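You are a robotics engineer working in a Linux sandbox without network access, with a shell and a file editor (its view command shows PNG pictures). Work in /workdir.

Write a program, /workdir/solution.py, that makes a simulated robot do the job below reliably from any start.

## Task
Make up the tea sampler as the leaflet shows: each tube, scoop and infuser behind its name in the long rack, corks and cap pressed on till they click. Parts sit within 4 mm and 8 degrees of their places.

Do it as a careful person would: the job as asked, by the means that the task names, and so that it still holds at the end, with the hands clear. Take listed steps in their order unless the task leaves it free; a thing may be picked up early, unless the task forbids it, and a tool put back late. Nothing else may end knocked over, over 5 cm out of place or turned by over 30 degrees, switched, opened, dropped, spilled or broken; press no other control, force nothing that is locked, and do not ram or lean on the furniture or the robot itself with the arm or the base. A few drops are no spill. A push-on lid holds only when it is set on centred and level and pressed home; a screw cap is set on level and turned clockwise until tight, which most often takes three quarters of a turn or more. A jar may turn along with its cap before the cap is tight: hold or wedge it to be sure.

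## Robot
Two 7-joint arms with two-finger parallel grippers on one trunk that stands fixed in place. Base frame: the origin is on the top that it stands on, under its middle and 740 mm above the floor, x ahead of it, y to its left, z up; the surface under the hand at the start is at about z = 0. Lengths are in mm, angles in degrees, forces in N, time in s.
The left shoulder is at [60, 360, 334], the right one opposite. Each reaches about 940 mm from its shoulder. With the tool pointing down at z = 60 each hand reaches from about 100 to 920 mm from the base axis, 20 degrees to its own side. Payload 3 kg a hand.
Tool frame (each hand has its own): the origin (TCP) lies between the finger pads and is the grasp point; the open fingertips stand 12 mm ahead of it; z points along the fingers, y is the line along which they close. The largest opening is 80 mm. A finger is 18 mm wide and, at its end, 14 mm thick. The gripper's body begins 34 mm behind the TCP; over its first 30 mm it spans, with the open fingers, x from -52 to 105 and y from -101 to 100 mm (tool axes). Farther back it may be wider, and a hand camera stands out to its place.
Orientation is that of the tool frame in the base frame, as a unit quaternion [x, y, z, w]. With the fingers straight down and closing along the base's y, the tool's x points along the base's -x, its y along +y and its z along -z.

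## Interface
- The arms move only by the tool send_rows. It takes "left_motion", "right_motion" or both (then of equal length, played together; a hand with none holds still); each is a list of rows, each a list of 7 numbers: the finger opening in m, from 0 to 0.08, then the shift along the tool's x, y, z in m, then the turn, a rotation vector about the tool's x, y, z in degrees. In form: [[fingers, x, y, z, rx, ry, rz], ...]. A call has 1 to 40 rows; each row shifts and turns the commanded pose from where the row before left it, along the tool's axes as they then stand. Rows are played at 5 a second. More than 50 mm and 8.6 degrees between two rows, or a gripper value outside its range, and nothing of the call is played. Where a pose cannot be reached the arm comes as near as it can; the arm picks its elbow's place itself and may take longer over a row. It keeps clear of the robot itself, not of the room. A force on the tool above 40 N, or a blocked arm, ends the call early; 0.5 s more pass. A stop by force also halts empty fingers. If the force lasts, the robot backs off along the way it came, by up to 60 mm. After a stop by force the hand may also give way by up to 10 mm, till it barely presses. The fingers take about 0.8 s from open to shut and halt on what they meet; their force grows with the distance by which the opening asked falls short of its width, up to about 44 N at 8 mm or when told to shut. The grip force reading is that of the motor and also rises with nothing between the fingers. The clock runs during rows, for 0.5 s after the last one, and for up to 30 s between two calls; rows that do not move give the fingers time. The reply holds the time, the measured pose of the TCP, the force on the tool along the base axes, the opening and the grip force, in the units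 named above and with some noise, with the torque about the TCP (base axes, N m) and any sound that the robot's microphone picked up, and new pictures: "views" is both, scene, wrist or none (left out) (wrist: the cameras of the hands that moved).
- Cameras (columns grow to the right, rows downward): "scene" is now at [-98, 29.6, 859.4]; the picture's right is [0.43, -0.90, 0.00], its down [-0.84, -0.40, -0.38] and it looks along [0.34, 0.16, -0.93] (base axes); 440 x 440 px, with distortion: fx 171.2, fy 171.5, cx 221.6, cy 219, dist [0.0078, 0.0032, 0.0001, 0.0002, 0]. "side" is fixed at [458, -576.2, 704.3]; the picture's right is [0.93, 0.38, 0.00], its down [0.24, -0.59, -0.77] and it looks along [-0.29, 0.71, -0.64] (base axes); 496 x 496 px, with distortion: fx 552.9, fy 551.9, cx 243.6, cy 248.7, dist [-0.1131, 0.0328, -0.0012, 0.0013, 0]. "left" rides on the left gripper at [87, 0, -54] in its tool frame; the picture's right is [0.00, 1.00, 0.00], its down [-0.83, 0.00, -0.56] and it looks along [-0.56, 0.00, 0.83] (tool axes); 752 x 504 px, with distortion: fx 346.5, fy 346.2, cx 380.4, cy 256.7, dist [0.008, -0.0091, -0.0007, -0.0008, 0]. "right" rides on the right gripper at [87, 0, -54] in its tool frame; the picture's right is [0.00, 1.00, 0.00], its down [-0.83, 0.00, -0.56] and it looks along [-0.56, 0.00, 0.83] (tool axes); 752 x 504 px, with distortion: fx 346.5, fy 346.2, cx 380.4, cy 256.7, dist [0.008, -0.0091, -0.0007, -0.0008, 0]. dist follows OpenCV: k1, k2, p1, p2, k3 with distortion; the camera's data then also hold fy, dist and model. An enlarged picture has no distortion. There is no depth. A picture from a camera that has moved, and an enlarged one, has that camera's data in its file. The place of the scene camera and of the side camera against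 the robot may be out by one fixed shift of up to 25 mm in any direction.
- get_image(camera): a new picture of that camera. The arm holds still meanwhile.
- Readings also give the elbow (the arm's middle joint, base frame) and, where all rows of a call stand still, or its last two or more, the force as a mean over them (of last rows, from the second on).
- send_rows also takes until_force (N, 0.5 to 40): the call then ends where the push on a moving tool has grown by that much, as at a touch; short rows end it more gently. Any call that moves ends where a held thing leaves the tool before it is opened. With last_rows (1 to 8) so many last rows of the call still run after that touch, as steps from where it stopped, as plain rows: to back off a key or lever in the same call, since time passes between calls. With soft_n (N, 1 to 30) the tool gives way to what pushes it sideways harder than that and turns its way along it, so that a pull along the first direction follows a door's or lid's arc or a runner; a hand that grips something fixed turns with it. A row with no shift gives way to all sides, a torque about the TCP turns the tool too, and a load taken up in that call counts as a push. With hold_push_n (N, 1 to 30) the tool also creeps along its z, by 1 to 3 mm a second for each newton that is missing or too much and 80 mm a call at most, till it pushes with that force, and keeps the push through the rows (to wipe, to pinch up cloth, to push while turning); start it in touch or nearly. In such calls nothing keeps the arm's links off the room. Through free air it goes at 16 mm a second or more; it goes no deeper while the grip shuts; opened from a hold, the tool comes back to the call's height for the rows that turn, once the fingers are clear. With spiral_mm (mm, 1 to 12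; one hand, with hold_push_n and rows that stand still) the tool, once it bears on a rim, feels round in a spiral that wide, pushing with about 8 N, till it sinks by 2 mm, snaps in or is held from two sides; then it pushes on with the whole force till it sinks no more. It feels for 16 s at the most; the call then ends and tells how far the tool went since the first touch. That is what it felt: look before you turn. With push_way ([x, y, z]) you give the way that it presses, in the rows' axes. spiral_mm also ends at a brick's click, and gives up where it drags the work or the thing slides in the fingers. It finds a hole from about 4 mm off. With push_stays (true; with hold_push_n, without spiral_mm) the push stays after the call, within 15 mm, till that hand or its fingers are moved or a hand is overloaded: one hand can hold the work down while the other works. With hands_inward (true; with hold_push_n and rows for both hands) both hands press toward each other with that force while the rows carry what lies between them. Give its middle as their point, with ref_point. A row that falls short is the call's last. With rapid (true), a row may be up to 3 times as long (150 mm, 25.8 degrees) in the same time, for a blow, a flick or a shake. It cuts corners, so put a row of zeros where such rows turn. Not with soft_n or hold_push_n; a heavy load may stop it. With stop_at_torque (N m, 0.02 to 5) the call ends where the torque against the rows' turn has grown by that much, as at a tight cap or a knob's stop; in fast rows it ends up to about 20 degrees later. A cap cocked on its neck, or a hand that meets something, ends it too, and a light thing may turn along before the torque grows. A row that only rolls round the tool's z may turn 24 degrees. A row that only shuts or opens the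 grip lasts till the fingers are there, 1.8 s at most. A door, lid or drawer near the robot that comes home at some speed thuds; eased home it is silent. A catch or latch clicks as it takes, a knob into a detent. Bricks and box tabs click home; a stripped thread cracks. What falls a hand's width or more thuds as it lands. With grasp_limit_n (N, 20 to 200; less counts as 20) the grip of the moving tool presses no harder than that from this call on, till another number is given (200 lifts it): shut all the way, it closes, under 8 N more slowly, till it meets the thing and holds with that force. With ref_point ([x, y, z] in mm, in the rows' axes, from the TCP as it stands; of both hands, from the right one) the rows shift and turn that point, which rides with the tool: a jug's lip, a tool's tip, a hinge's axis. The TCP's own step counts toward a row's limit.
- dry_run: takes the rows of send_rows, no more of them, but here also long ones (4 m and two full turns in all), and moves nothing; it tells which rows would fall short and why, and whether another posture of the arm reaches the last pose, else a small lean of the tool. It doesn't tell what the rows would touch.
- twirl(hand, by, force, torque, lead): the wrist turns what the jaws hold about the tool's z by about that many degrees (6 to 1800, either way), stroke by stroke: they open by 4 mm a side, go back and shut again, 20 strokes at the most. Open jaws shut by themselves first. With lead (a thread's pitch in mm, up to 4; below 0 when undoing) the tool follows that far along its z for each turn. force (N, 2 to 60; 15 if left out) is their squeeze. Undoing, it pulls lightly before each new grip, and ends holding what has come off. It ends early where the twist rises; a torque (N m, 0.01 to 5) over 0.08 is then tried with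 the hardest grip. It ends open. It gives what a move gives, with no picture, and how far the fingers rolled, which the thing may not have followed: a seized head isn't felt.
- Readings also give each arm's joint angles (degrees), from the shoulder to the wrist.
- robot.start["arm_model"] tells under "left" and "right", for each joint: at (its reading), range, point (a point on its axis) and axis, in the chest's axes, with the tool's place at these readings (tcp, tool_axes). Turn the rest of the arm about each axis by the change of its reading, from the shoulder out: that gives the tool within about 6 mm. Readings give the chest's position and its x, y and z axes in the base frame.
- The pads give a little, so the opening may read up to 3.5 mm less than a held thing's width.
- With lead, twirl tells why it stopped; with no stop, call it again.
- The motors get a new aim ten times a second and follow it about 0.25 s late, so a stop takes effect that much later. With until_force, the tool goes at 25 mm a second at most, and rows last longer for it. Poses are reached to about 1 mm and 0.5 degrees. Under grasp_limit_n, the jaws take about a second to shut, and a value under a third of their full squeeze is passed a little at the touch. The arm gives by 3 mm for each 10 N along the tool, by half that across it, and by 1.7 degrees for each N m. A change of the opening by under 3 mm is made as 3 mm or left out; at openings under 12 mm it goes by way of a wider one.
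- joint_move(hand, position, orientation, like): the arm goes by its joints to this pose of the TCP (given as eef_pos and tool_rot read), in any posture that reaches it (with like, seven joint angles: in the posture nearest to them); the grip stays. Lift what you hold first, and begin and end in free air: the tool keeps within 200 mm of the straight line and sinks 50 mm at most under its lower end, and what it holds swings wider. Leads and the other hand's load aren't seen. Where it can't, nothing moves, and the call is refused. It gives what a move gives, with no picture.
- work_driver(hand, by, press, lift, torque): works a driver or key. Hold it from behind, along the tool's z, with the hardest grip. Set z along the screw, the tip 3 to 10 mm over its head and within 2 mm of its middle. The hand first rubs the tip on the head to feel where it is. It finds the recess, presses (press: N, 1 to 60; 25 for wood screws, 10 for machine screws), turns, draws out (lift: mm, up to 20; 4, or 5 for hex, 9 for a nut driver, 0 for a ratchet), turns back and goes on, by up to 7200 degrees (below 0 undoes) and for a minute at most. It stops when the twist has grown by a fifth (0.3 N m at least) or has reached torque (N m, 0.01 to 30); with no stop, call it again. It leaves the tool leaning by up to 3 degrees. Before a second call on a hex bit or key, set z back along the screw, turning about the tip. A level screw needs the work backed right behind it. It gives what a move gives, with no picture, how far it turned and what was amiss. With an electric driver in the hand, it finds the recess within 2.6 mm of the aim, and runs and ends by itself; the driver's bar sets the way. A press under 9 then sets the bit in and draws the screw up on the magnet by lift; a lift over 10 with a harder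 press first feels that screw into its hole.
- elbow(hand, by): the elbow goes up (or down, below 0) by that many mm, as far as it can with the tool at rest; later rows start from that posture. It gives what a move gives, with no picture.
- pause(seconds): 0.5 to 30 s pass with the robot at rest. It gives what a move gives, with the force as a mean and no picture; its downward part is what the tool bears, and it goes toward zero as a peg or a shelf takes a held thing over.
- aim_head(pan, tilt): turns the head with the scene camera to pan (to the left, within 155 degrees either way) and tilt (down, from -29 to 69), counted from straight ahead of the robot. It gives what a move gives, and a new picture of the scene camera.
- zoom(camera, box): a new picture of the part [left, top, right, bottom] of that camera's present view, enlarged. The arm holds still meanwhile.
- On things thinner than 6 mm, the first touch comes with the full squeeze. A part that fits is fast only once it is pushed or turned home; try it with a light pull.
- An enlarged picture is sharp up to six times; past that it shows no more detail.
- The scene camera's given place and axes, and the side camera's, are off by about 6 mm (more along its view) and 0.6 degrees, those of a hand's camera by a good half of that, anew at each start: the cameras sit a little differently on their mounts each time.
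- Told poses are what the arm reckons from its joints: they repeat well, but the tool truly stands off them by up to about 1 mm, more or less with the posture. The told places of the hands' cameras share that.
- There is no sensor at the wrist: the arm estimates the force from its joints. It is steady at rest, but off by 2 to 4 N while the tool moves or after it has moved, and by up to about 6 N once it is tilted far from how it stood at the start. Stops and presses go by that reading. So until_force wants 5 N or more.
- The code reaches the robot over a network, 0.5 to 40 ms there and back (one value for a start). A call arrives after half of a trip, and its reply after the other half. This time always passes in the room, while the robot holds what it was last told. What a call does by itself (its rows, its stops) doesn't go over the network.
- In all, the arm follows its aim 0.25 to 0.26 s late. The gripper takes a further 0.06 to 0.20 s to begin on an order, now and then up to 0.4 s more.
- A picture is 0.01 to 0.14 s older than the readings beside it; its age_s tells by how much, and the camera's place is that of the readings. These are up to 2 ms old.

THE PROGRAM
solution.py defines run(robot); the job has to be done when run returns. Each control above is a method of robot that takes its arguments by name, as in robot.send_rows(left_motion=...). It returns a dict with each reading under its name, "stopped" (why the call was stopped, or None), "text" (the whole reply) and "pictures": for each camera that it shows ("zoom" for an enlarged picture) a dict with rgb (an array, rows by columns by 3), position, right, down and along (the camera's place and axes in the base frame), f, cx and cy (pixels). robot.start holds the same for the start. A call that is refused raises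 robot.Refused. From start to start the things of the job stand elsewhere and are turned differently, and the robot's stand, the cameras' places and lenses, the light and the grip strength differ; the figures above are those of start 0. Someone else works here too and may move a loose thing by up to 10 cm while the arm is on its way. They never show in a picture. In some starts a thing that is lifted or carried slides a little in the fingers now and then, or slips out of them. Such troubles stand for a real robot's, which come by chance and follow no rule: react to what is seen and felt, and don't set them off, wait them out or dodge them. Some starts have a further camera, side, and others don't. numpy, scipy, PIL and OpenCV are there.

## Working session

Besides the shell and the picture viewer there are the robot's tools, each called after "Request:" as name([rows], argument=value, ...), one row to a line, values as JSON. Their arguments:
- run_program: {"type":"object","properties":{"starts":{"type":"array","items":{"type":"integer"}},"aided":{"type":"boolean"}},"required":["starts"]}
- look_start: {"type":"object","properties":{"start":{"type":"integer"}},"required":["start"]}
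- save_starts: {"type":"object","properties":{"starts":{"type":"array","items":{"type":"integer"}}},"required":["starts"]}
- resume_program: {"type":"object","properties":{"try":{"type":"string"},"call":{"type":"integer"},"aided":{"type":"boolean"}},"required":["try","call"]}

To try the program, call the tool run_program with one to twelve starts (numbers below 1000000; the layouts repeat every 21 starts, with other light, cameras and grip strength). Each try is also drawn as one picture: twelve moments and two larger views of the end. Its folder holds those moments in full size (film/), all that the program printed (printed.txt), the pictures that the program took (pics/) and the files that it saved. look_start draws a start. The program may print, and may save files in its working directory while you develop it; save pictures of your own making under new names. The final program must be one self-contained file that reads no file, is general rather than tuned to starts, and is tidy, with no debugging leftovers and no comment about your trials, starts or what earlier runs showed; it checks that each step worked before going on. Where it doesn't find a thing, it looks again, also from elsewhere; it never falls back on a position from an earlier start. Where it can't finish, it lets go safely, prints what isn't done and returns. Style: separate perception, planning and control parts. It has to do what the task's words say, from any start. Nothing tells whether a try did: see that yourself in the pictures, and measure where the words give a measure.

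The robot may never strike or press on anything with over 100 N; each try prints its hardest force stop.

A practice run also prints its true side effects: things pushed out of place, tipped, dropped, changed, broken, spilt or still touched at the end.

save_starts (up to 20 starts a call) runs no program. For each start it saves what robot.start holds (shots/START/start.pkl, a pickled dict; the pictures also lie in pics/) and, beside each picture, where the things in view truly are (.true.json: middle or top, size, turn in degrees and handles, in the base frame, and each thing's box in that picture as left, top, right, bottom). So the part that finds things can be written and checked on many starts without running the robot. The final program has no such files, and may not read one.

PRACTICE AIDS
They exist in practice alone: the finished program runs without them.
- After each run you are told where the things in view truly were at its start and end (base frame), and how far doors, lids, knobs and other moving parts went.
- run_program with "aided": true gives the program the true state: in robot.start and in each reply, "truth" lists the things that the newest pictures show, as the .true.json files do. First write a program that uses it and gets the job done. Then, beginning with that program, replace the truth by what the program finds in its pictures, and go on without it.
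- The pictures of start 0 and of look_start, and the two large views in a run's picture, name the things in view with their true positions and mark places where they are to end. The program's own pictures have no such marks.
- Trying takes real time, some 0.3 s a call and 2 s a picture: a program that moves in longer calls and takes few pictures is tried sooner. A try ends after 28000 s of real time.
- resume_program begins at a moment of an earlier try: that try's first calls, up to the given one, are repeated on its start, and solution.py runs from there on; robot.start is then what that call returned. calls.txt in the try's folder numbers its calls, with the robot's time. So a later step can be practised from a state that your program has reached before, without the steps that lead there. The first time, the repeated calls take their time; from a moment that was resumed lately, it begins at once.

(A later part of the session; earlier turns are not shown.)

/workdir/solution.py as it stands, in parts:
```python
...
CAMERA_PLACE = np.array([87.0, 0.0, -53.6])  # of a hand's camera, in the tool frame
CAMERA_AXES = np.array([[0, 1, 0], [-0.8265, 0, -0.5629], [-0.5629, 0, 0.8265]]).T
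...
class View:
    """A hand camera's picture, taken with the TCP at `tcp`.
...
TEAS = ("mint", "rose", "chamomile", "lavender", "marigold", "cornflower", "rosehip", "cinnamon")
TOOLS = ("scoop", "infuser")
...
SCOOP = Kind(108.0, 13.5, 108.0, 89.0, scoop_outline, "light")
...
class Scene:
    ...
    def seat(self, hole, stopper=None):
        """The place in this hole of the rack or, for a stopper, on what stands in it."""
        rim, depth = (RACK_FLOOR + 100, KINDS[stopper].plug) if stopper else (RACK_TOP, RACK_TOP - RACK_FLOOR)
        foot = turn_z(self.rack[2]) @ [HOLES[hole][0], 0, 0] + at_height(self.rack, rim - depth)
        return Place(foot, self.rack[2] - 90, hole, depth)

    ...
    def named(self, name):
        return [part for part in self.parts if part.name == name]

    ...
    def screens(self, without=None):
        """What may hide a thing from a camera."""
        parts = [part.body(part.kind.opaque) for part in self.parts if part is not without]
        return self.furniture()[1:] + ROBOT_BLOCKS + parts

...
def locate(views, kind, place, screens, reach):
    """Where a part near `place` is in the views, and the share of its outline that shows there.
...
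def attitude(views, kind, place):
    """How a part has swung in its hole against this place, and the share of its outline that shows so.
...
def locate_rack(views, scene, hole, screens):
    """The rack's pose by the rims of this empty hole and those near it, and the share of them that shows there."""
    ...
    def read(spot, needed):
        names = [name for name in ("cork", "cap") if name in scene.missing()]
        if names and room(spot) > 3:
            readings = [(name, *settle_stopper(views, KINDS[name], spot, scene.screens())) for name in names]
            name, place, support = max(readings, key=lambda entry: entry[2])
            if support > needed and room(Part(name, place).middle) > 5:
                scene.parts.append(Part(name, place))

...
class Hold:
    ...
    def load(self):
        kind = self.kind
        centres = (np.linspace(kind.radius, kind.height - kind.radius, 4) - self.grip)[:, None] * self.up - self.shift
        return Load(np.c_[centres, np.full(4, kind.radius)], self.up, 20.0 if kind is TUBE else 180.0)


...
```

View /tmp/a.png

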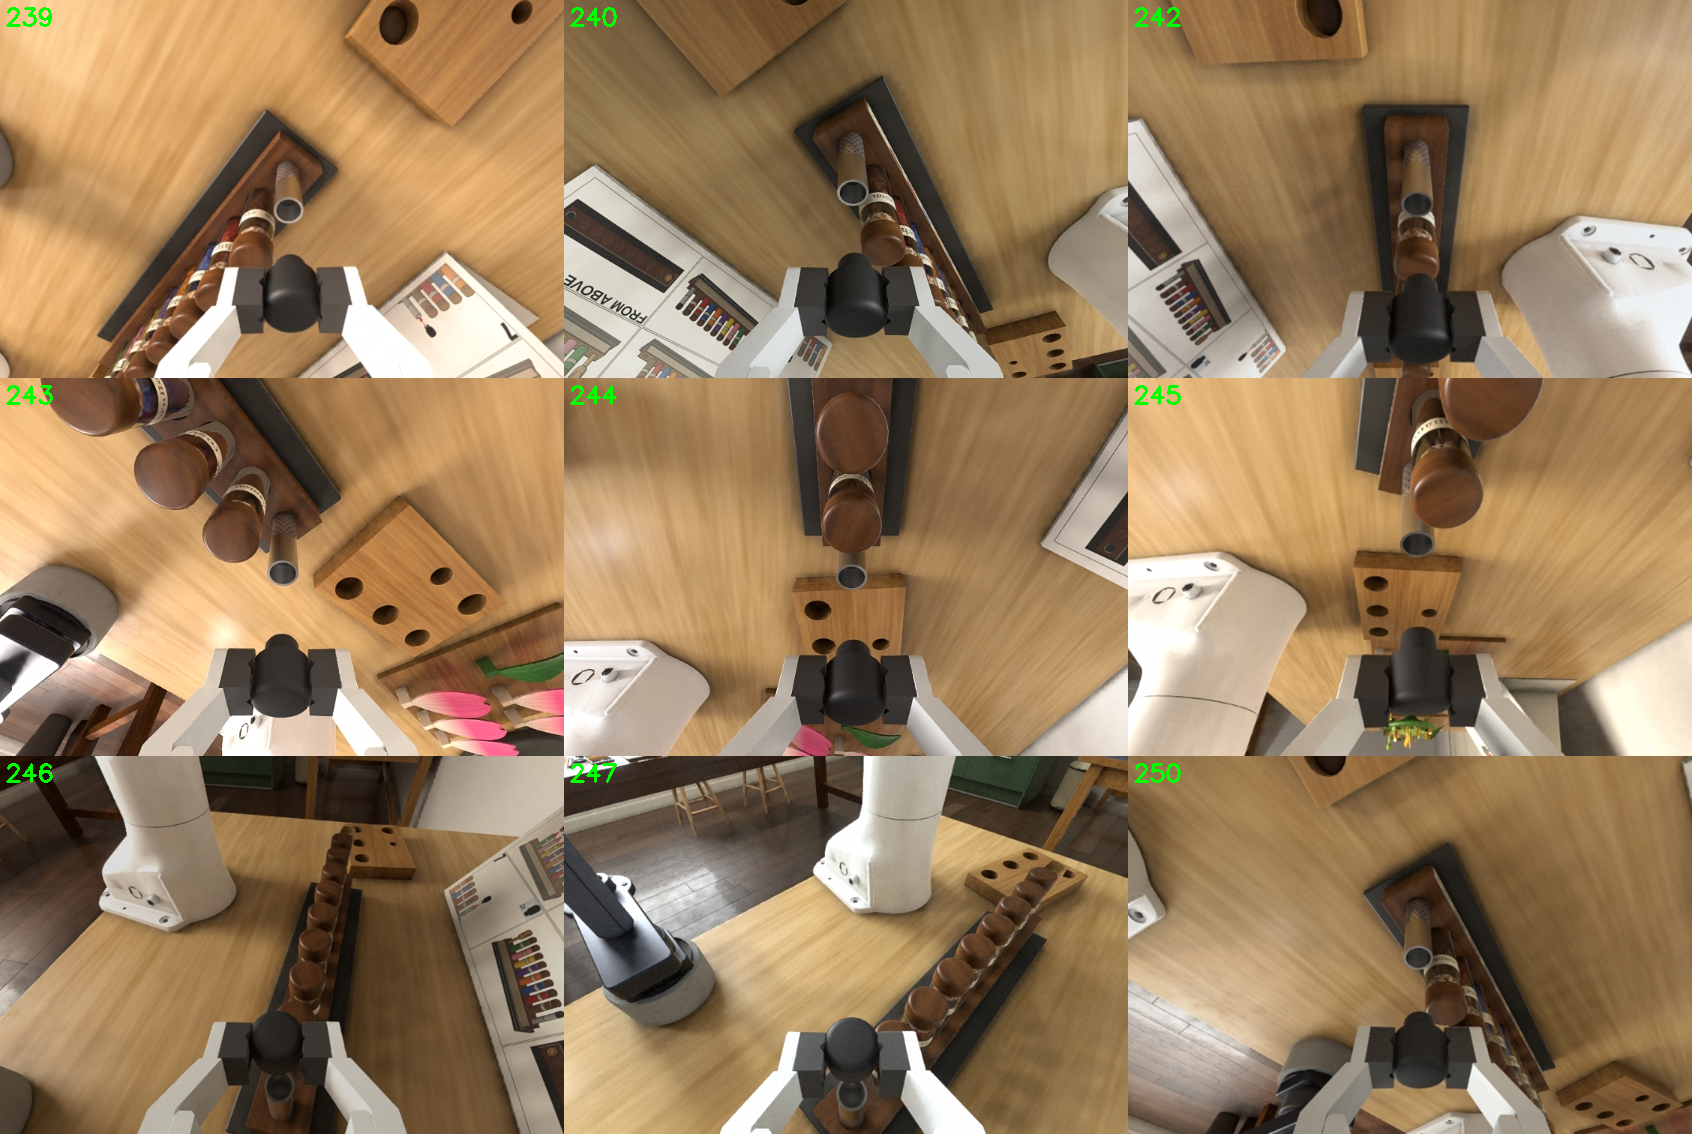

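```bash
cd /workdir; cp solution.py dev/final_v3.py
```

```text
(no output)
```

Request:
run_program(starts=[219,241,252,253,254,255,256,257,258,259,269,270])

```text
start 219: the program ran to its end; ended at 973 s after 631 calls; force stops 0; side effects: none; picture: runs/037_start219/film.png
truly, at the start (base frame, mm): sampler rack middle [269.0, 232.0, 21.0], turned -88.0 degrees; mint tube middle [264.0, -98.0, 56.0], turned -111.0 degrees; rose tube middle [153.0, 516.0, 56.0], turned -77.0 degrees; chamomile tube middle [336.0, -150.0, 56.0], turned -87.0 degrees; lavender tube middle [150.0, 632.0, 56.0], turned -103.0 degrees; marigold tube middle [268.0, -155.0, 56.0], turned -63.0 degrees; cornflower tube middle [218.0, 634.0, 56.0], turned -79.0 degrees; rosehip tube middle [152.0, 574.0, 56.0], turned -92.0 degrees; cinnamon tube middle [260.0, -40.0, 56.0], turned -102.0 degrees; tea scoop middle [220.0, 576.0, 60.0], turned -89.0 degrees; stick infuser middle [332.0, -93.0, 56.0], turned -86.0 degrees; cork stopper middle [422.0, 240.0, 14.0], turned 86.0 degrees; cork stopper middle [416.0, 436.0, 14.0], turned -143.0 degrees; cork stopper middle [149.0, 228.0, 14.0], turned -90.0 degrees; cork stopper middle [147.0, 164.0, 14.0], turned -31.0 degrees; cork stopper middle [45.0, 78.0, 14.0], turned 134.0 degrees
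truly, at the end (base frame, mm): sampler rack middle [269.0, 232.0, 21.0], turned -88.0 degrees; mint tube middle [264.0, 357.0, 62.0], turned -169.0 degrees; rose tube middle [266.0, 321.0, 62.0], turned -153.0 degrees; chamomile tube middle [268.0, 285.0, 62.0], turned -19.0 degrees; lavender tube middle [269.0, 249.0, 62.0], turned 149.0 degrees; marigold tube middle [270.0, 214.0, 62.0], turned -136.0 degrees; cornflower tube middle [271.0, 178.0, 62.0], turned 178.0 degrees; rosehip tube middle [273.0, 142.0, 62.0], turned 117.0 degrees; cinnamon tube middle [275.0, 105.0, 62.0], turned -85.0 degrees; tea scoop middle [263.0, 395.0, 66.0], turned -87.0 degrees; stick infuser middle [276.0, 68.0, 62.0], turned -44.0 degrees; cork stopper middle [268.0, 285.0, 114.0], turned 133.0 degrees; cork stopper middle [264.0, 357.0, 114.0], turned -36.0 degrees; cork stopper middle [269.0, 249.0, 114.0], turned -99.0 degrees; cork stopper middle [270.0, 214.0, 114.0], turned -44.0 degrees; cork stopper middle [271.0, 178.0, 114.0], turned 35.0 degrees
The tea sampler is made up.

start 241: the program ran to its end; ended at 1140 s after 777 calls; force stops 0; side effects: none; picture: runs/037_start241/film.png
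truly, at the start (base frame, mm): sampler rack middle [288.0, -20.0, 21.0], turned -80.0 degrees; mint tube middle [314.0, -372.0, 56.0], turned -117.0 degrees; rose tube middle [252.0, 241.0, 56.0], turned -77.0 degrees; chamomile tube middle [379.0, -433.0, 56.0], turned -93.0 degrees; lavender tube middle [249.0, 357.0, 56.0], turned -103.0 degrees; marigold tube middle [311.0, -430.0, 56.0], turned -69.0 degrees; cornflower tube middle [317.0, 359.0, 56.0], turned -79.0 degrees; rosehip tube middle [251.0, 299.0, 56.0], turned -92.0 degrees; cinnamon tube middle [316.0, -314.0, 56.0], turned -108.0 degrees; tea scoop middle [319.0, 301.0, 60.0], turned -89.0 degrees; stick infuser middle [382.0, -375.0, 56.0], turned -92.0 degrees; cork stopper middle [144.0, 236.0, 14.0], turned 83.0 degrees; cork stopper middle [126.0, 181.0, 14.0], turned 156.0 degrees; cork stopper middle [99.0, -54.0, 14.0], turned -99.0 degrees; cork stopper middle [489.0, -274.0, 14.0], turned 23.0 degrees; cork stopper middle [107.0, -122.0, 14.0], turned -12.0 degrees
truly, at the end (base frame, mm): sampler rack middle [288.0, -20.0, 21.0], turned -80.0 degrees; mint tube middle [266.0, 103.0, 62.0], turned -34.0 degrees; rose tube middle [271.0, 69.0, 62.0], turned -96.0 degrees; chamomile tube middle [278.0, 33.0, 62.0], turned 37.0 degrees; lavender tube middle [284.0, -2.0, 62.0], turned -140.0 degrees; marigold tube middle [291.0, -37.0, 62.0], turned 133.0 degrees; cornflower tube middle [298.0, -73.0, 62.0], turned -84.0 degrees; rosehip tube middle [304.0, -109.0, 62.0], turned -111.0 degrees; cinnamon tube middle [311.0, -144.0, 62.0], turned -143.0 degrees; tea scoop middle [259.0, 140.0, 66.0], turned -80.0 degrees; stick infuser middle [317.0, -180.0, 62.0], turned -49.0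 degrees; cork stopper middle [271.0, 69.0, 114.0], turned -94.0 degrees; cork stopper middle [266.0, 103.0, 114.0], turned 151.0 degrees; cork stopper middle [278.0, 33.0, 114.0], turned -155.0 degrees; cork stopper middle [311.0, -144.0, 114.0], turned -16.0 degrees; cork stopper middle [291.0, -37.0, 114.0], turned 12.0 degrees
Trying again at 110 s: stopped in row 4 (left hand): the held thing left the tool; the commanded pose is now the measured one
Trying again at 498 s: the cork is not where it was
Trying again at 842 s: stopped in row 4 (left hand): the held thing left the tool; the commanded pose is now the measured one
The tea sampler is made up.

start 252: the program ran to its end; ended at 1419 s after 1022 calls; force stops 0; side effects: none; picture: runs/037_start252/film.png
truly, at the start (base frame, mm): sampler rack middle [203.0, 181.0, 21.0], turned -93.0 degrees; mint tube middle [233.0, -157.0, 56.0], turned -113.0 degrees; rose tube middle [176.0, 466.0, 56.0], turned -82.0 degrees; chamomile tube middle [302.0, -213.0, 56.0], turned -89.0 degrees; lavender tube middle [184.0, 581.0, 56.0], turned -108.0 degrees; marigold tube middle [234.0, -215.0, 56.0], turned -65.0 degrees; cornflower tube middle [252.0, 577.0, 56.0], turned -84.0 degrees; rosehip tube middle [180.0, 524.0, 56.0], turned -97.0 degrees; cinnamon tube middle [231.0, -99.0, 56.0], turned -104.0 degrees; tea scoop middle [248.0, 519.0, 60.0], turned -94.0 degrees; stick infuser middle [301.0, -156.0, 56.0], turned -88.0 degrees; cork stopper middle [16.0, 224.0, 14.0], turned 165.0 degrees; cork stopper middle [389.0, 484.0, 14.0], turned -12.0 degrees; cork stopper middle [356.0, 62.0, 14.0], turned 12.0 degrees; cork stopper middle [96.0, 231.0, 14.0], turned 128.0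 degrees; cork stopper middle [75.0, 62.0, 14.0], turned -3.0 degrees
truly, at the end (base frame, mm): sampler rack middle [203.0, 181.0, 21.0], turned -93.0 degrees; mint tube middle [209.0, 307.0, 62.0], turned -162.0 degrees; rose tube middle [207.0, 270.0, 62.0], turned -157.0 degrees; chamomile tube middle [206.0, 235.0, 62.0], turned -151.0 degrees; lavender tube middle [203.0, 199.0, 62.0], turned 141.0 degrees; marigold tube middle [201.0, 162.0, 62.0], turned -146.0 degrees; cornflower tube middle [200.0, 126.0, 62.0], turned -172.0 degrees; rosehip tube middle [198.0, 92.0, 62.0], turned 111.0 degrees; cinnamon tube middle [196.0, 54.0, 62.0], turned -56.0 degrees; tea scoop middle [177.0, 385.0, 18.0], turned 1.0 degrees; stick infuser middle [195.0, 17.0, 62.0], turned -137.0 degrees; cork stopper middle [207.0, 270.0, 114.0], turned 168.0 degrees; cork stopper middle [196.0, 54.0, 114.0], turned -77.0 degrees; cork stopper middle [203.0, 199.0, 114.0], turned 100.0 degrees; cork stopper middle [200.0, 126.0, 114.0], turned 159.0 degrees; cork stopper middle [201.0, 162.0, 114.0], turned -78.0 degrees
Trying again at 541 s: the cork is not where it was
The tea sampler is made up.

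start 253: the program ran to its end; ended at 919 s after 669 calls; force stops 0; side effects: none; picture: runs/037_start253/film.png
truly, at the start (base frame, mm): sampler rack middle [266.0, 0.0, 21.0], turned -90.0 degrees; mint tube middle [314.0, -340.0, 56.0], turned -103.0 degrees; rose tube middle [309.0, 265.0, 56.0], turned -89.0 degrees; chamomile tube middle [392.0, -382.0, 56.0], turned -79.0 degrees; lavender tube middle [330.0, 379.0, 56.0], turned -115.0 degrees; marigold tube middle [326.0, -397.0, 56.0], turned -55.0 degrees; cornflower tube middle [397.0, 367.0, 56.0], turned -91.0 degrees; rosehip tube middle [320.0, 322.0, 56.0], turned -104.0 degrees; cinnamon tube middle [302.0, -283.0, 56.0], turned -94.0 degrees; tea scoop middle [387.0, 310.0, 60.0], turned -101.0 degrees; stick infuser middle [380.0, -326.0, 56.0], turned -78.0 degrees; cork stopper middle [227.0, 302.0, 14.0], turned -173.0 degrees; cork stopper middle [467.0, 384.0, 14.0], turned 87.0 degrees; cork stopper middle [394.0, 151.0, 14.0], turned -130.0 degrees; cork stopper middle [80.0, 136.0, 14.0], turned 129.0 degrees; cork stopper middle [146.0, 147.0, 14.0], turned 110.0 degrees
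truly, at the end (base frame, mm): sampler rack middle [266.0, 0.0, 21.0], turned -90.0 degrees; mint tube middle [268.0, 126.0, 62.0], turned -28.0 degrees; rose tube middle [267.0, 91.0, 62.0], turned -104.0 degrees; chamomile tube middle [266.0, 54.0, 62.0], turned 34.0 degrees; lavender tube middle [267.0, 18.0, 62.0], turned -130.0 degrees; marigold tube middle [266.0, -18.0, 62.0], turned 169.0 degrees; cornflower tube middle [266.0, -53.0, 62.0], turned -145.0 degrees; rosehip tube middle [266.0, -90.0, 62.0], turned -149.0 degrees; cinnamon tube middle [265.0, -126.0, 62.0], turned -101.0 degrees; tea scoop middle [268.0, 163.0, 66.0], turned -91.0 degrees; stick infuser middle [265.0, -162.0, 62.0], turned -111.0 degrees; cork stopper middle [267.0, 91.0, 114.0], turned 169.0 degrees; cork stopper middle [268.0, 126.0, 114.0], turned 125.0 degrees; cork stopper middle [266.0, 54.0, 114.0], turned -131.0 degrees; cork stopper middle [266.0, -18.0, 114.0], turned 104.0 degrees; cork stopper middle [267.0, 18.0, 114.0], turned 110.0 degrees
Trying again at 630 s: the cork is not where it was
The tea sampler is made up.

start 254: the program ran to its end; ended at 973 s after 663 calls; force stops 0; side effects: none; picture: runs/037_start254/film.png
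truly, at the start (base frame, mm): sampler rack middle [308.0, 224.0, 21.0], turned -87.0 degrees; mint tube middle [273.0, -127.0, 56.0], turned -123.0 degrees; rose tube middle [334.0, 486.0, 56.0], turned -82.0 degrees; chamomile tube middle [333.0, -193.0, 56.0], turned -99.0 degrees; lavender tube middle [343.0, 602.0, 56.0], turned -108.0 degrees; marigold tube middle [265.0, -184.0, 56.0], turned -75.0 degrees; cornflower tube middle [410.0, 597.0, 56.0], turned -84.0 degrees; rosehip tube middle [338.0, 544.0, 56.0], turned -97.0 degrees; cinnamon tube middle [281.0, -69.0, 56.0], turned -114.0 degrees; tea scoop middle [406.0, 539.0, 60.0], turned -94.0 degrees; stick infuser middle [340.0, -136.0, 56.0], turned -98.0 degrees; cork stopper middle [173.0, 193.0, 14.0], turned 37.0 degrees; cork stopper middle [399.0, 270.0, 14.0], turned 31.0 degrees; cork stopper middle [418.0, 187.0, 14.0], turned 15.0 degrees; cork stopper middle [177.0, 88.0, 14.0], turned -143.0 degrees; cork stopper middle [464.0, -29.0, 14.0], turned -84.0 degrees
truly, at the end (base frame, mm): sampler rack middle [308.0, 224.0, 21.0], turned -87.0 degrees; mint tube middle [303.0, 349.0, 62.0], turned -15.0 degrees; rose tube middle [304.0, 313.0, 62.0], turned -134.0 degrees; chamomile tube middle [306.0, 279.0, 62.0], turned 9.0 degrees; lavender tube middle [307.0, 243.0, 62.0], turned 173.0 degrees; marigold tube middle [309.0, 206.0, 62.0], turned -177.0 degrees; cornflower tube middle [310.0, 169.0, 62.0], turned -91.0 degrees; rosehip tube middle [312.0, 134.0, 62.0], turned -146.0 degrees; cinnamon tube middle [314.0, 98.0, 62.0], turned -105.0 degrees; tea scoop middle [302.0, 386.0, 66.0], turned -86.0 degrees; stick infuser middle [315.0, 61.0, 62.0], turned -72.0 degrees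; cork stopper middle [303.0, 349.0, 114.0], turned -124.0 degrees; cork stopper middle [309.0, 206.0, 114.0], turned 26.0 degrees; cork stopper middle [306.0, 279.0, 114.0], turned -13.0 degrees; cork stopper middle [307.0, 243.0, 114.0], turned 39.0 degrees; cork stopper middle [310.0, 169.0, 114.0], turned -171.0 degrees
Trying again at 538 s: the cork is not where it was
The tea sampler is made up.

start 255: the program ran to its end; ended at 1097 s after 723 calls; force stops 0; side effects: none; picture: runs/037_start255/film.png
truly, at the start (base frame, mm): sampler rack middle [260.0, 320.0, 21.0], turned -90.0 degrees; mint tube middle [280.0, -14.0, 56.0], turned -115.0 degrees; rose tube middle [164.0, 587.0, 56.0], turned -68.0 degrees; chamomile tube middle [348.0, -72.0, 56.0], turned -91.0 degrees; lavender tube middle [143.0, 701.0, 56.0], turned -94.0 degrees; marigold tube middle [280.0, -72.0, 56.0], turned -67.0 degrees; cornflower tube middle [210.0, 713.0, 56.0], turned -70.0 degrees; rosehip tube middle [154.0, 644.0, 56.0], turned -83.0 degrees; cinnamon tube middle [280.0, 44.0, 56.0], turned -106.0 degrees; tea scoop middle [221.0, 656.0, 60.0], turned -80.0 degrees; stick infuser middle [348.0, -14.0, 56.0], turned -90.0 degrees; cork stopper middle [529.0, 556.0, 14.0], turned 165.0 degrees; cork stopper middle [380.0, 111.0, 14.0], turned 141.0 degrees; cork stopper middle [421.0, 190.0, 14.0], turned 129.0 degrees; cork stopper middle [417.0, 521.0, 14.0], turned 150.0 degrees; cork stopper middle [88.0, 79.0, 14.0], turned 91.0 degrees
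truly, at the end (base frame, mm): sampler rack middle [260.0, 320.0, 21.0], turned -90.0 degrees; mint tube middle [259.0, 446.0, 62.0], turned -172.0 degrees; rose tube middle [260.0, 410.0, 62.0], turned -26.0 degrees; chamomile tube middle [260.0, 374.0, 62.0], turned -150.0 degrees; lavender tube middle [260.0, 338.0, 62.0], turned 66.0 degrees; marigold tube middle [260.0, 303.0, 62.0], turned 50.0 degrees; cornflower tube middle [260.0, 267.0, 62.0], turned -169.0 degrees; rosehip tube middle [260.0, 231.0, 62.0], turned -173.0 degrees; cinnamon tube middle [260.0, 195.0, 62.0], turned -90.0 degrees; tea scoop middle [261.0, 482.0, 66.0], turned -90.0 degrees; stick infuser middle [260.0, 156.0, 62.0], turned -61.0 degrees; cork stopper middle [259.0, 446.0, 114.0], turned 63.0 degrees; cork stopper middle [260.0, 267.0, 114.0], turned 155.0 degrees; cork stopper middle [260.0, 338.0, 114.0], turned 172.0 degrees; cork stopper middle [260.0, 410.0, 114.0], turned 135.0 degrees; cork stopper middle [260.0, 231.0, 114.0], turned 22.0 degrees
Trying again at 1030 s: the cap is not where it was
The tea sampler is made up.

start 256: the program ran to its end; ended at 1081 s after 722 calls; force stops 0; side effects: none; picture: runs/037_start256/film.png
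truly, at the start (base frame, mm): sampler rack middle [277.0, 242.0, 21.0], turned -86.0 degrees; mint tube middle [267.0, -60.0, 56.0], turned -112.0 degrees; rose tube middle [294.0, 512.0, 56.0], turned -55.0 degrees; chamomile tube middle [338.0, -114.0, 56.0], turned -88.0 degrees; lavender tube middle [248.0, 618.0, 56.0], turned -81.0 degrees; marigold tube middle [270.0, -118.0, 56.0], turned -64.0 degrees; cornflower tube middle [311.0, 645.0, 56.0], turned -57.0 degrees; rosehip tube middle [271.0, 565.0, 56.0], turned -70.0 degrees; cinnamon tube middle [264.0, -2.0, 56.0], turned -103.0 degrees; tea scoop middle [334.0, 592.0, 60.0], turned -67.0 degrees; stick infuser middle [335.0, -56.0, 56.0], turned -87.0 degrees; cork stopper middle [169.0, 93.0, 14.0], turned 120.0 degrees; cork stopper middle [404.0, 278.0, 14.0], turned -22.0 degrees; cork stopper middle [88.0, 223.0, 14.0], turned 176.0 degrees; cork stopper middle [402.0, 17.0, 14.0], turned -39.0 degrees; cork stopper middle [374.0, 159.0, 14.0], turned 149.0 degrees
truly, at the end (base frame, mm): sampler rack middle [277.0, 242.0, 21.0], turned -86.0 degrees; mint tube middle [267.0, 367.0, 62.0], turned -168.0 degrees; rose tube middle [269.0, 332.0, 62.0], turned -96.0 degrees; chamomile tube middle [273.0, 296.0, 62.0], turned -24.0 degrees; lavender tube middle [276.0, 260.0, 62.0], turned -154.0 degrees; marigold tube middle [278.0, 224.0, 62.0], turned 16.0 degrees; cornflower tube middle [281.0, 189.0, 62.0], turned -142.0 degrees; rosehip tube middle [284.0, 153.0, 62.0], turned -170.0 degrees; cinnamon tube middle [287.0, 116.0, 62.0], turned -98.0 degrees; tea scoop middle [265.0, 405.0, 66.0], turned -86.0 degrees; stick infuser middle [289.0, 79.0, 62.0], turned -71.0 degrees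; cork stopper middle [273.0, 296.0, 114.0], turned 169.0 degrees; cork stopper middle [267.0, 367.0, 114.0], turned -2.0 degrees; cork stopper middle [269.0, 332.0, 114.0], turned 163.0 degrees; cork stopper middle [278.0, 224.0, 114.0], turned -18.0 degrees; cork stopper middle [276.0, 260.0, 114.0], turned -179.0 degrees
Trying again at 537 s: the cork is not where it was
The tea sampler is made up.

start 257: the program ran to its end; ended at 1007 s after 680 calls; force stops 0; side effects: none; picture: runs/037_start257/film.png
truly, at the start (base frame, mm): sampler rack middle [247.0, 76.0, 21.0], turned -87.0 degrees; mint tube middle [337.0, -226.0, 56.0], turned -111.0 degrees; rose tube middle [267.0, 363.0, 56.0], turned -89.0 degrees; chamomile tube middle [409.0, -279.0, 56.0], turned -87.0 degrees; lavender tube middle [289.0, 477.0, 56.0], turned -115.0 degrees; marigold tube middle [341.0, -284.0, 56.0], turned -63.0 degrees; cornflower tube middle [356.0, 464.0, 56.0], turned -91.0 degrees; rosehip tube middle [278.0, 420.0, 56.0], turned -104.0 degrees; cinnamon tube middle [333.0, -168.0, 56.0], turned -102.0 degrees; tea scoop middle [345.0, 407.0, 60.0], turned -101.0 degrees; stick infuser middle [405.0, -221.0, 56.0], turned -86.0 degrees; cork stopper middle [422.0, 312.0, 14.0], turned -169.0 degrees; cork stopper middle [353.0, 160.0, 14.0], turned -166.0 degrees; cork stopper middle [348.0, 52.0, 14.0], turned 9.0 degrees; cork stopper middle [91.0, 73.0, 14.0], turned -40.0 degrees; cork stopper middle [425.0, 186.0, 14.0], turned 115.0 degrees
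truly, at the end (base frame, mm): sampler rack middle [247.0, 76.0, 21.0], turned -87.0 degrees; mint tube middle [240.0, 203.0, 62.0], turned 13.0 degrees; rose tube middle [242.0, 167.0, 62.0], turned -76.0 degrees; chamomile tube middle [244.0, 130.0, 62.0], turned 6.0 degrees; lavender tube middle [245.0, 94.0, 62.0], turned 158.0 degrees; marigold tube middle [248.0, 59.0, 62.0], turned 10.0 degrees; cornflower tube middle [250.0, 23.0, 62.0], turned -148.0 degrees; rosehip tube middle [251.0, -14.0, 62.0], turned -101.0 degrees; cinnamon tube middle [254.0, -50.0, 62.0], turned -90.0 degrees; tea scoop middle [239.0, 239.0, 66.0], turned -87.0 degrees; stick infuser middle [256.0, -86.0, 62.0], turned -79.0 degrees; cork stopper middle [240.0, 203.0, 114.0], turned -154.0 degrees; cork stopper middle [245.0, 94.0, 114.0], turned -162.0 degrees; cork stopper middle [250.0, 23.0, 114.0], turned 47.0 degrees; cork stopper middle [248.0, 59.0, 114.0], turned -102.0 degrees; cork stopper middle [244.0, 130.0, 114.0], turned 172.0 degrees
The tea sampler is made up.

start 258: the program ran to its end; ended at 1041 s after 726 calls; force stops 0; side effects: none; picture: runs/037_start258/film.png
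truly, at the start (base frame, mm): sampler rack middle [266.0, 19.0, 21.0], turned -88.0 degrees; mint tube middle [272.0, -291.0, 56.0], turned -118.0 degrees; rose tube middle [341.0, 274.0, 56.0], turned -69.0 degrees; chamomile tube middle [337.0, -352.0, 56.0], turned -94.0 degrees; lavender tube middle [323.0, 389.0, 56.0], turned -95.0 degrees; marigold tube middle [269.0, -349.0, 56.0], turned -70.0 degrees; cornflower tube middle [390.0, 399.0, 56.0], turned -71.0 degrees; rosehip tube middle [332.0, 331.0, 56.0], turned -84.0 degrees; cinnamon tube middle [275.0, -233.0, 56.0], turned -109.0 degrees; tea scoop middle [399.0, 342.0, 60.0], turned -81.0 degrees; stick infuser middle [340.0, -294.0, 56.0], turned -93.0 degrees; cork stopper middle [357.0, 97.0, 14.0], turned 129.0 degrees; cork stopper middle [150.0, -29.0, 14.0], turned -69.0 degrees; cork stopper middle [141.0, 256.0, 14.0], turned -40.0 degrees; cork stopper middle [138.0, 92.0, 14.0], turned -117.0 degrees; cork stopper middle [386.0, -65.0, 14.0], turned -17.0 degrees
truly, at the end (base frame, mm): sampler rack middle [266.0, 19.0, 21.0], turned -88.0 degrees; mint tube middle [262.0, 145.0, 62.0], turned 139.0 degrees; rose tube middle [263.0, 109.0, 62.0], turned -67.0 degrees; chamomile tube middle [265.0, 73.0, 62.0], turned -11.0 degrees; lavender tube middle [266.0, 38.0, 62.0], turned -63.0 degrees; marigold tube middle [268.0, 1.0, 62.0], turned -128.0 degrees; cornflower tube middle [268.0, -35.0, 62.0], turned -138.0 degrees; rosehip tube middle [270.0, -71.0, 62.0], turned -136.0 degrees; cinnamon tube middle [270.0, -106.0, 62.0], turned -98.0 degrees; tea scoop middle [263.0, 181.0, 66.0], turned -88.0 degrees; stick infuser middle [273.0, -144.0, 62.0], turned -147.0 degrees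; cork stopper middle [265.0, 73.0, 114.0], turned 100.0 degrees; cork stopper middle [268.0, 1.0, 114.0], turned -110.0 degrees; cork stopper middle [270.0, -71.0, 114.0], turned -69.0 degrees; cork stopper middle [263.0, 109.0, 114.0], turned -130.0 degrees; cork stopper middle [268.0, -35.0, 114.0], turned -27.0 degrees
Trying again at 832 s: the cork lies otherwise
The tea sampler is made up.

start 259: the program ran to its end; ended at 931 s after 654 calls; force stops 0; side effects: none; picture: runs/037_start259/film.png
truly, at the start (base frame, mm): sampler rack middle [228.0, -20.0, 21.0], turned -83.0 degrees; mint tube middle [263.0, -346.0, 56.0], turned -124.0 degrees; rose tube middle [246.0, 235.0, 56.0], turned -90.0 degrees; chamomile tube middle [321.0, -413.0, 56.0], turned -100.0 degrees; lavender tube middle [271.0, 349.0, 56.0], turned -116.0 degrees; marigold tube middle [254.0, -403.0, 56.0], turned -76.0 degrees; cornflower tube middle [337.0, 334.0, 56.0], turned -92.0 degrees; rosehip tube middle [259.0, 292.0, 56.0], turned -105.0 degrees; cinnamon tube middle [272.0, -289.0, 56.0], turned -115.0 degrees; tea scoop middle [325.0, 278.0, 60.0], turned -102.0 degrees; stick infuser middle [330.0, -356.0, 56.0], turned -99.0 degrees; cork stopper middle [331.0, -35.0, 14.0], turned 81.0 degrees; cork stopper middle [455.0, -86.0, 14.0], turned 157.0 degrees; cork stopper middle [352.0, 147.0, 14.0], turned 90.0 degrees; cork stopper middle [419.0, -261.0, 14.0], turned 91.0 degrees; cork stopper middle [85.0, -125.0, 14.0], turned -17.0 degrees
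truly, at the end (base frame, mm): sampler rack middle [228.0, -20.0, 21.0], turned -83.0 degrees; mint tube middle [212.0, 105.0, 62.0], turned 124.0 degrees; rose tube middle [216.0, 69.0, 62.0], turned -112.0 degrees; chamomile tube middle [222.0, 34.0, 62.0], turned 117.0 degrees; lavender tube middle [226.0, -3.0, 62.0], turned -49.0 degrees; marigold tube middle [231.0, -37.0, 62.0], turned -173.0 degrees; cornflower tube middle [235.0, -73.0, 62.0], turned -124.0 degrees; rosehip tube middle [239.0, -109.0, 62.0], turned 112.0 degrees; cinnamon tube middle [244.0, -145.0, 62.0], turned -102.0 degrees; tea scoop middle [208.0, 142.0, 66.0], turned -82.0 degrees; stick infuser middle [249.0, -181.0, 62.0], turned -156.0 degrees; cork stopper middle [226.0, -3.0, 114.0], turned 58.0 degrees; cork stopper middle [235.0, -73.0, 114.0], turned 137.0 degrees; cork stopper middle [212.0, 105.0, 114.0], turned 98.0 degrees; cork stopper middle [244.0, -145.0, 114.0], turned -28.0 degrees; cork stopper middle [231.0, -37.0, 114.0], turned -10.0 degrees
The tea sampler is made up.

start 269: the program ran to its end; ended at 950 s after 668 calls; force stops 0; side effects: none; picture: runs/037_start269/film.png
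truly, at the start (base frame, mm): sampler rack middle [253.0, 34.0, 21.0], turned -91.0 degrees; mint tube middle [269.0, -296.0, 56.0], turned -119.0 degrees; rose tube middle [338.0, 304.0, 56.0], turned -83.0 degrees; chamomile tube middle [333.0, -358.0, 56.0], turned -95.0 degrees; lavender tube middle [349.0, 419.0, 56.0], turned -109.0 degrees; marigold tube middle [266.0, -354.0, 56.0], turned -71.0 degrees; cornflower tube middle [417.0, 413.0, 56.0], turned -85.0 degrees; rosehip tube middle [343.0, 362.0, 56.0], turned -98.0 degrees; cinnamon tube middle [273.0, -238.0, 56.0], turned -110.0 degrees; tea scoop middle [411.0, 355.0, 60.0], turned -95.0 degrees; stick infuser middle [337.0, -300.0, 56.0], turned -94.0 degrees; cork stopper middle [163.0, 65.0, 14.0], turned 104.0 degrees; cork stopper middle [141.0, 212.0, 14.0], turned 169.0 degrees; cork stopper middle [451.0, -143.0, 14.0], turned -36.0 degrees; cork stopper middle [394.0, -4.0, 14.0], turned -165.0 degrees; cork stopper middle [351.0, 190.0, 14.0], turned 104.0 degrees
truly, at the end (base frame, mm): sampler rack middle [253.0, 34.0, 21.0], turned -91.0 degrees; mint tube middle [255.0, 160.0, 62.0], turned 165.0 degrees; rose tube middle [255.0, 125.0, 62.0], turned -84.0 degrees; chamomile tube middle [253.0, 88.0, 62.0], turned -57.0 degrees; lavender tube middle [253.0, 53.0, 62.0], turned 174.0 degrees; marigold tube middle [253.0, 15.0, 62.0], turned -90.0 degrees; cornflower tube middle [252.0, -19.0, 62.0], turned -167.0 degrees; rosehip tube middle [251.0, -55.0, 62.0], turned -153.0 degrees; cinnamon tube middle [251.0, -93.0, 62.0], turned -102.0 degrees; tea scoop middle [256.0, 196.0, 66.0], turned -92.0 degrees; stick infuser middle [250.0, -129.0, 62.0], turned -135.0 degrees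; cork stopper middle [253.0, 88.0, 114.0], turned 153.0 degrees; cork stopper middle [255.0, 160.0, 114.0], turned 153.0 degrees; cork stopper middle [251.0, -55.0, 114.0], turned 8.0 degrees; cork stopper middle [253.0, 15.0, 114.0], turned -170.0 degrees; cork stopper middle [255.0, 125.0, 114.0], turned 104.0 degrees
Trying again at 521 s: the fingers missed the cork
The tea sampler is made up.

start 270: the program ran to its end; ended at 989 s after 690 calls; force stops 0; side effects: none; picture: runs/037_start270/film.png
truly, at the start (base frame, mm): sampler rack middle [306.0, 212.0, 21.0], turned -101.0 degrees; mint tube middle [266.0, -95.0, 56.0], turned -115.0 degrees; rose tube middle [182.0, 526.0, 56.0], turned -94.0 degrees; chamomile tube middle [334.0, -153.0, 56.0], turned -91.0 degrees; lavender tube middle [213.0, 638.0, 56.0], turned -120.0 degrees; marigold tube middle [266.0, -153.0, 56.0], turned -67.0 degrees; cornflower tube middle [279.0, 619.0, 56.0], turned -96.0 degrees; rosehip tube middle [197.0, 582.0, 56.0], turned -109.0 degrees; cinnamon tube middle [266.0, -37.0, 56.0], turned -106.0 degrees; tea scoop middle [263.0, 563.0, 60.0], turned -106.0 degrees; stick infuser middle [334.0, -95.0, 56.0], turned -90.0 degrees; cork stopper middle [461.0, 299.0, 14.0], turned 177.0 degrees; cork stopper middle [460.0, 184.0, 14.0], turned -139.0 degrees; cork stopper middle [167.0, 236.0, 14.0], turned 70.0 degrees; cork stopper middle [441.0, 380.0, 14.0], turned 99.0 degrees; cork stopper middle [183.0, 57.0, 14.0], turned 116.0 degrees
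truly, at the end (base frame, mm): sampler rack middle [306.0, 212.0, 21.0], turned -101.0 degrees; mint tube middle [332.0, 336.0, 62.0], turned -51.0 degrees; rose tube middle [324.0, 300.0, 62.0], turned -54.0 degrees; chamomile tube middle [318.0, 264.0, 62.0], turned 3.0 degrees; lavender tube middle [310.0, 230.0, 62.0], turned 79.0 degrees; marigold tube middle [302.0, 195.0, 62.0], turned -154.0 degrees; cornflower tube middle [296.0, 159.0, 62.0], turned -161.0 degrees; rosehip tube middle [288.0, 124.0, 62.0], turned 120.0 degrees; cinnamon tube middle [281.0, 89.0, 62.0], turned -102.0 degrees; tea scoop middle [339.0, 371.0, 66.0], turned -101.0 degrees; stick infuser middle [273.0, 52.0, 62.0], turned -58.0 degrees; cork stopper middle [332.0, 336.0, 114.0], turned -160.0 degrees; cork stopper middle [317.0, 264.0, 114.0], turned -108.0 degrees; cork stopper middle [310.0, 230.0, 114.0], turned 41.0 degrees; cork stopper middle [324.0, 300.0, 114.0], turned 73.0 degrees; cork stopper middle [296.0, 159.0, 114.0], turned 118.0 degrees
Trying again at 433 s: the cork is not where it was
The tea sampler is made up.
```

```bash
cd /workdir; python - <<'E'
import glob,cv2,numpy as np,os
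fs=sorted(glob.glob('runs/037_start252/pics/*.png'),key=lambda f:int(os.path.basename(f).split('_')[0]))
print(len(fs)); fs=fs[-42:]
ims=[]
for f in fs:
    im=cv2.resize(cv2.imread(f),(282,189)); cv2.putText(im,os.path.basename(f)[:-4],(3,16),0,0.55,(0,255,0),2); ims.append(im)
cv2.imwrite('/tmp/a.png',np.vstack([np.hstack(ims[i:i+6]) for i in range(0,42,6)]))
E
```

```text
110
```

View /tmp/a.png

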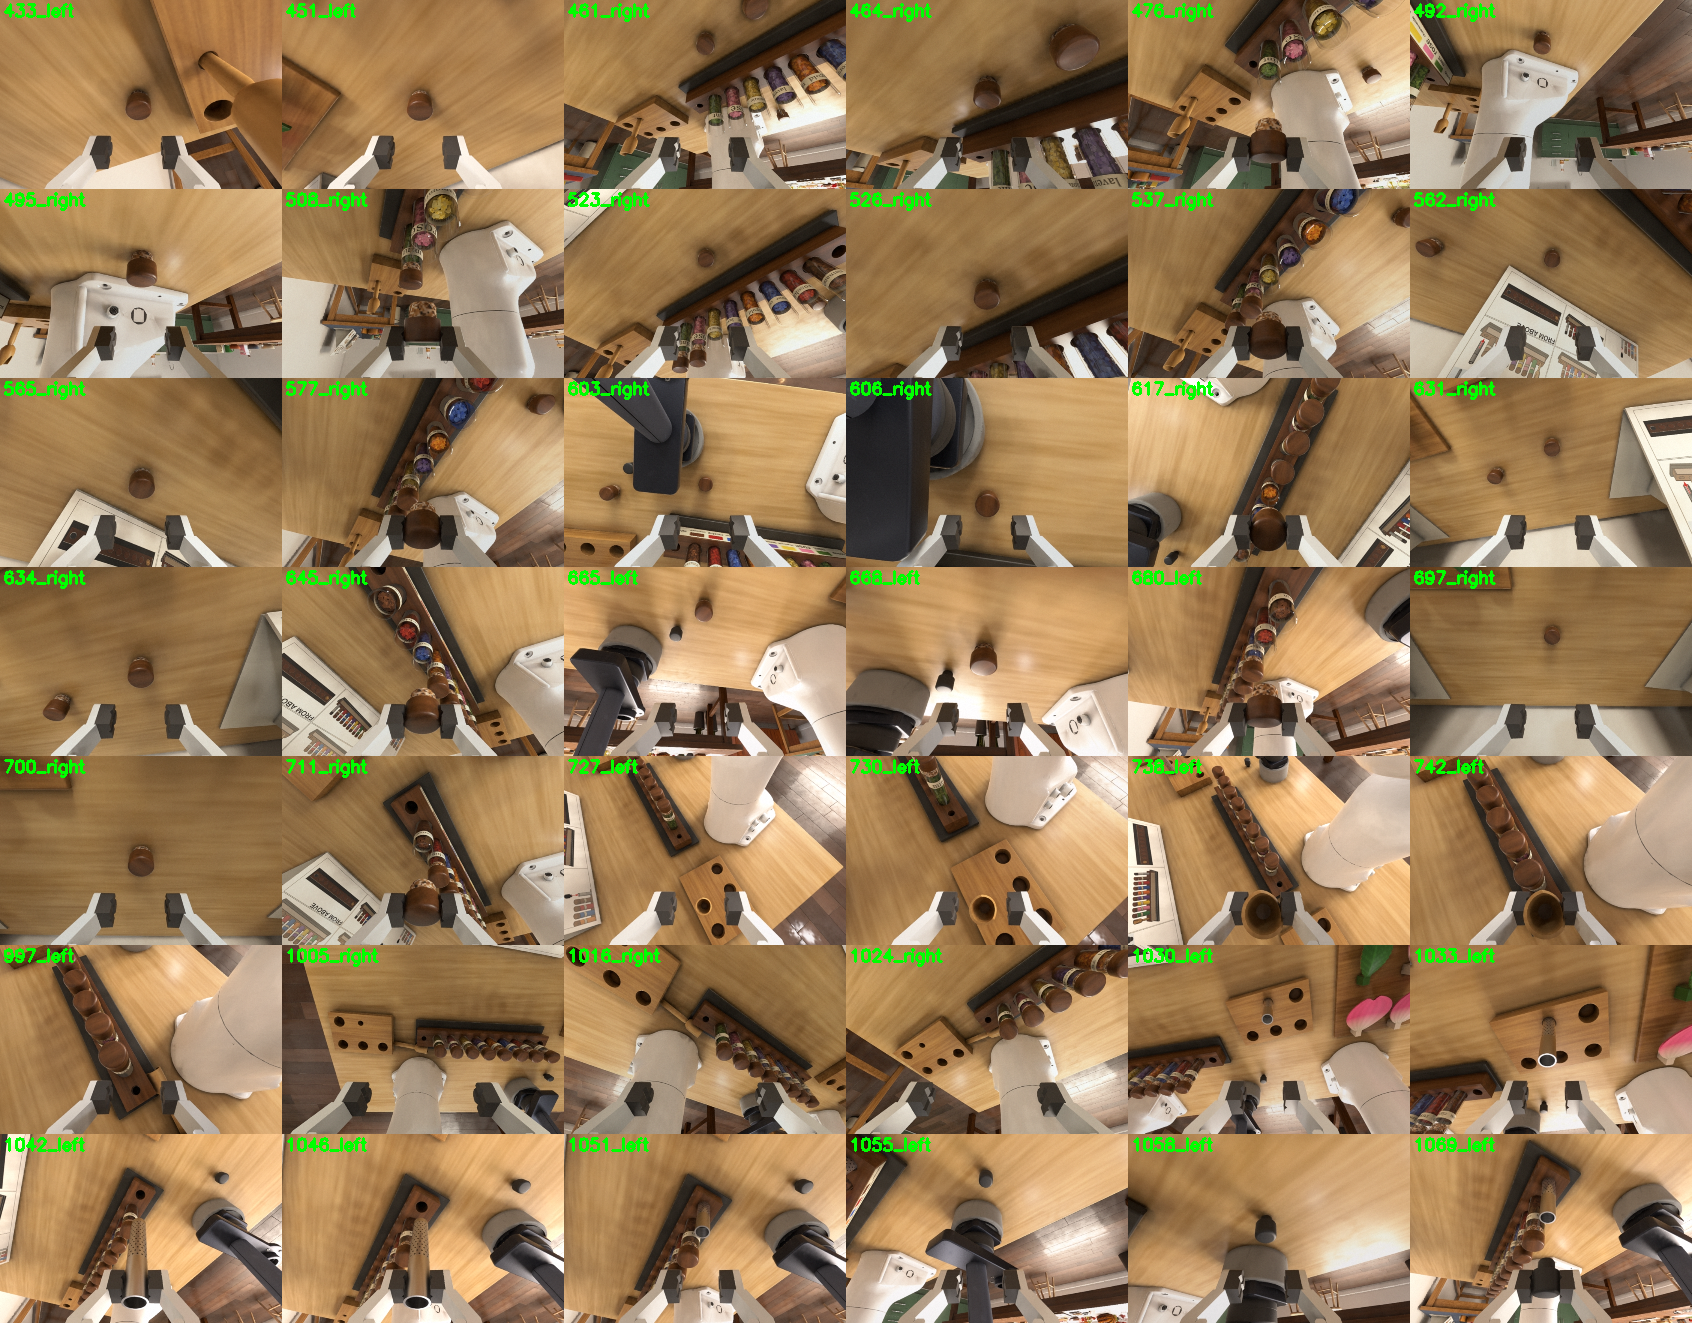

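```bash
cd /workdir; python - <<'E'
import cv2,numpy as np,json
ims=[]
for n in ('727_left','730_left','738_left','742_left','997_left','1005_right'):
    f='runs/037_start252/pics/'+n; im=cv2.imread(f+'.png'); cv2.putText(im,n,(3,20),0,0.7,(0,255,0),2); ims.append(im)
    m=json.load(open(f+'.json')); print(n,m['position'],m['right'],m['along'])
cv2.imwrite('/tmp/a.png',np.vstack([np.hstack(ims[i:i+2]) for i in range(0,6,2)]))
E
cat > /tmp/t252.py <<'E'
import sys,time,json; sys.path.insert(0,'dev')
from data import *
exec(open('solution.py').read()); np.set_printoptions(precision=1,suppress=True,linewidth=200)
import inspect
def V(f,hand):
    m=json.load(open(f+'.json')); m['rgb']=cv2.imread(f+'.png')[:,:,::-1].copy()
    ax=np.array([m['right'],m['down'],m['along']]).T@CAMERA_AXES.T
    return View(m,np.array(m['position'])-ax@CAMERA_PLACE,80.0,np.zeros(6))
sc=pickle.load(open('dev/sd21.pkl','rb')); sc.barred=[]; sc.drawn=set()
for p in sc.parts:
    if p.name in TEAS+TOOLS: p.place=sc.seat(p.name)
for p,t in zip(sc.named('cork'),TEAS): p.place=sc.seat(t,'cork')
s=sc.named('scoop')[0]
for n in ('997_left','1005_right','1016_right','1024_right'):
    v=V('runs/037_start252/pics/'+n,n.split('_')[1])
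    print(n,round(locate([v],SCOOP,s.place,sc.screens(s),6.0)[1],2), locate_rack([v],sc,'scoop',sc.screens(s))[1], round(attitude([v],SCOOP,s.place)[1],2))
E
timeout 100 python /tmp/t252.py
```

```text
727_left [245.2, 513.9, 343.0] [-0.8309, 0.5564, -0.0013] [-0.1977, -0.2975, -0.934]
730_left [244.9, 513.9, 249.1] [-0.831, 0.5563, -0.0013] [-0.1977, -0.2973, -0.934]
738_left [252.7, 361.2, 342.6] [-0.8392, 0.5438, -0.0009] [-0.1914, -0.2969, -0.9356]
742_left [208.4, 337.5, 245.3] [-0.8393, 0.5437, -0.0012] [-0.1911, -0.297, -0.9356]
997_left [208.6, 347.3, 245.1] [-0.8405, 0.5419, 0.001] [-0.1942, -0.2995, -0.9341]
1005_right [336.4, 343.9, 381.0] [-0.0009, -1.0, 0.0021] [-0.373, -0.0016, -0.9278]
997_left 0.21 0.43333333333333335 0.23
1005_right 0.29 1.0 0.54
1016_right 0.4 1.0 0.5
1024_right 0.21 1.0 0.44
```

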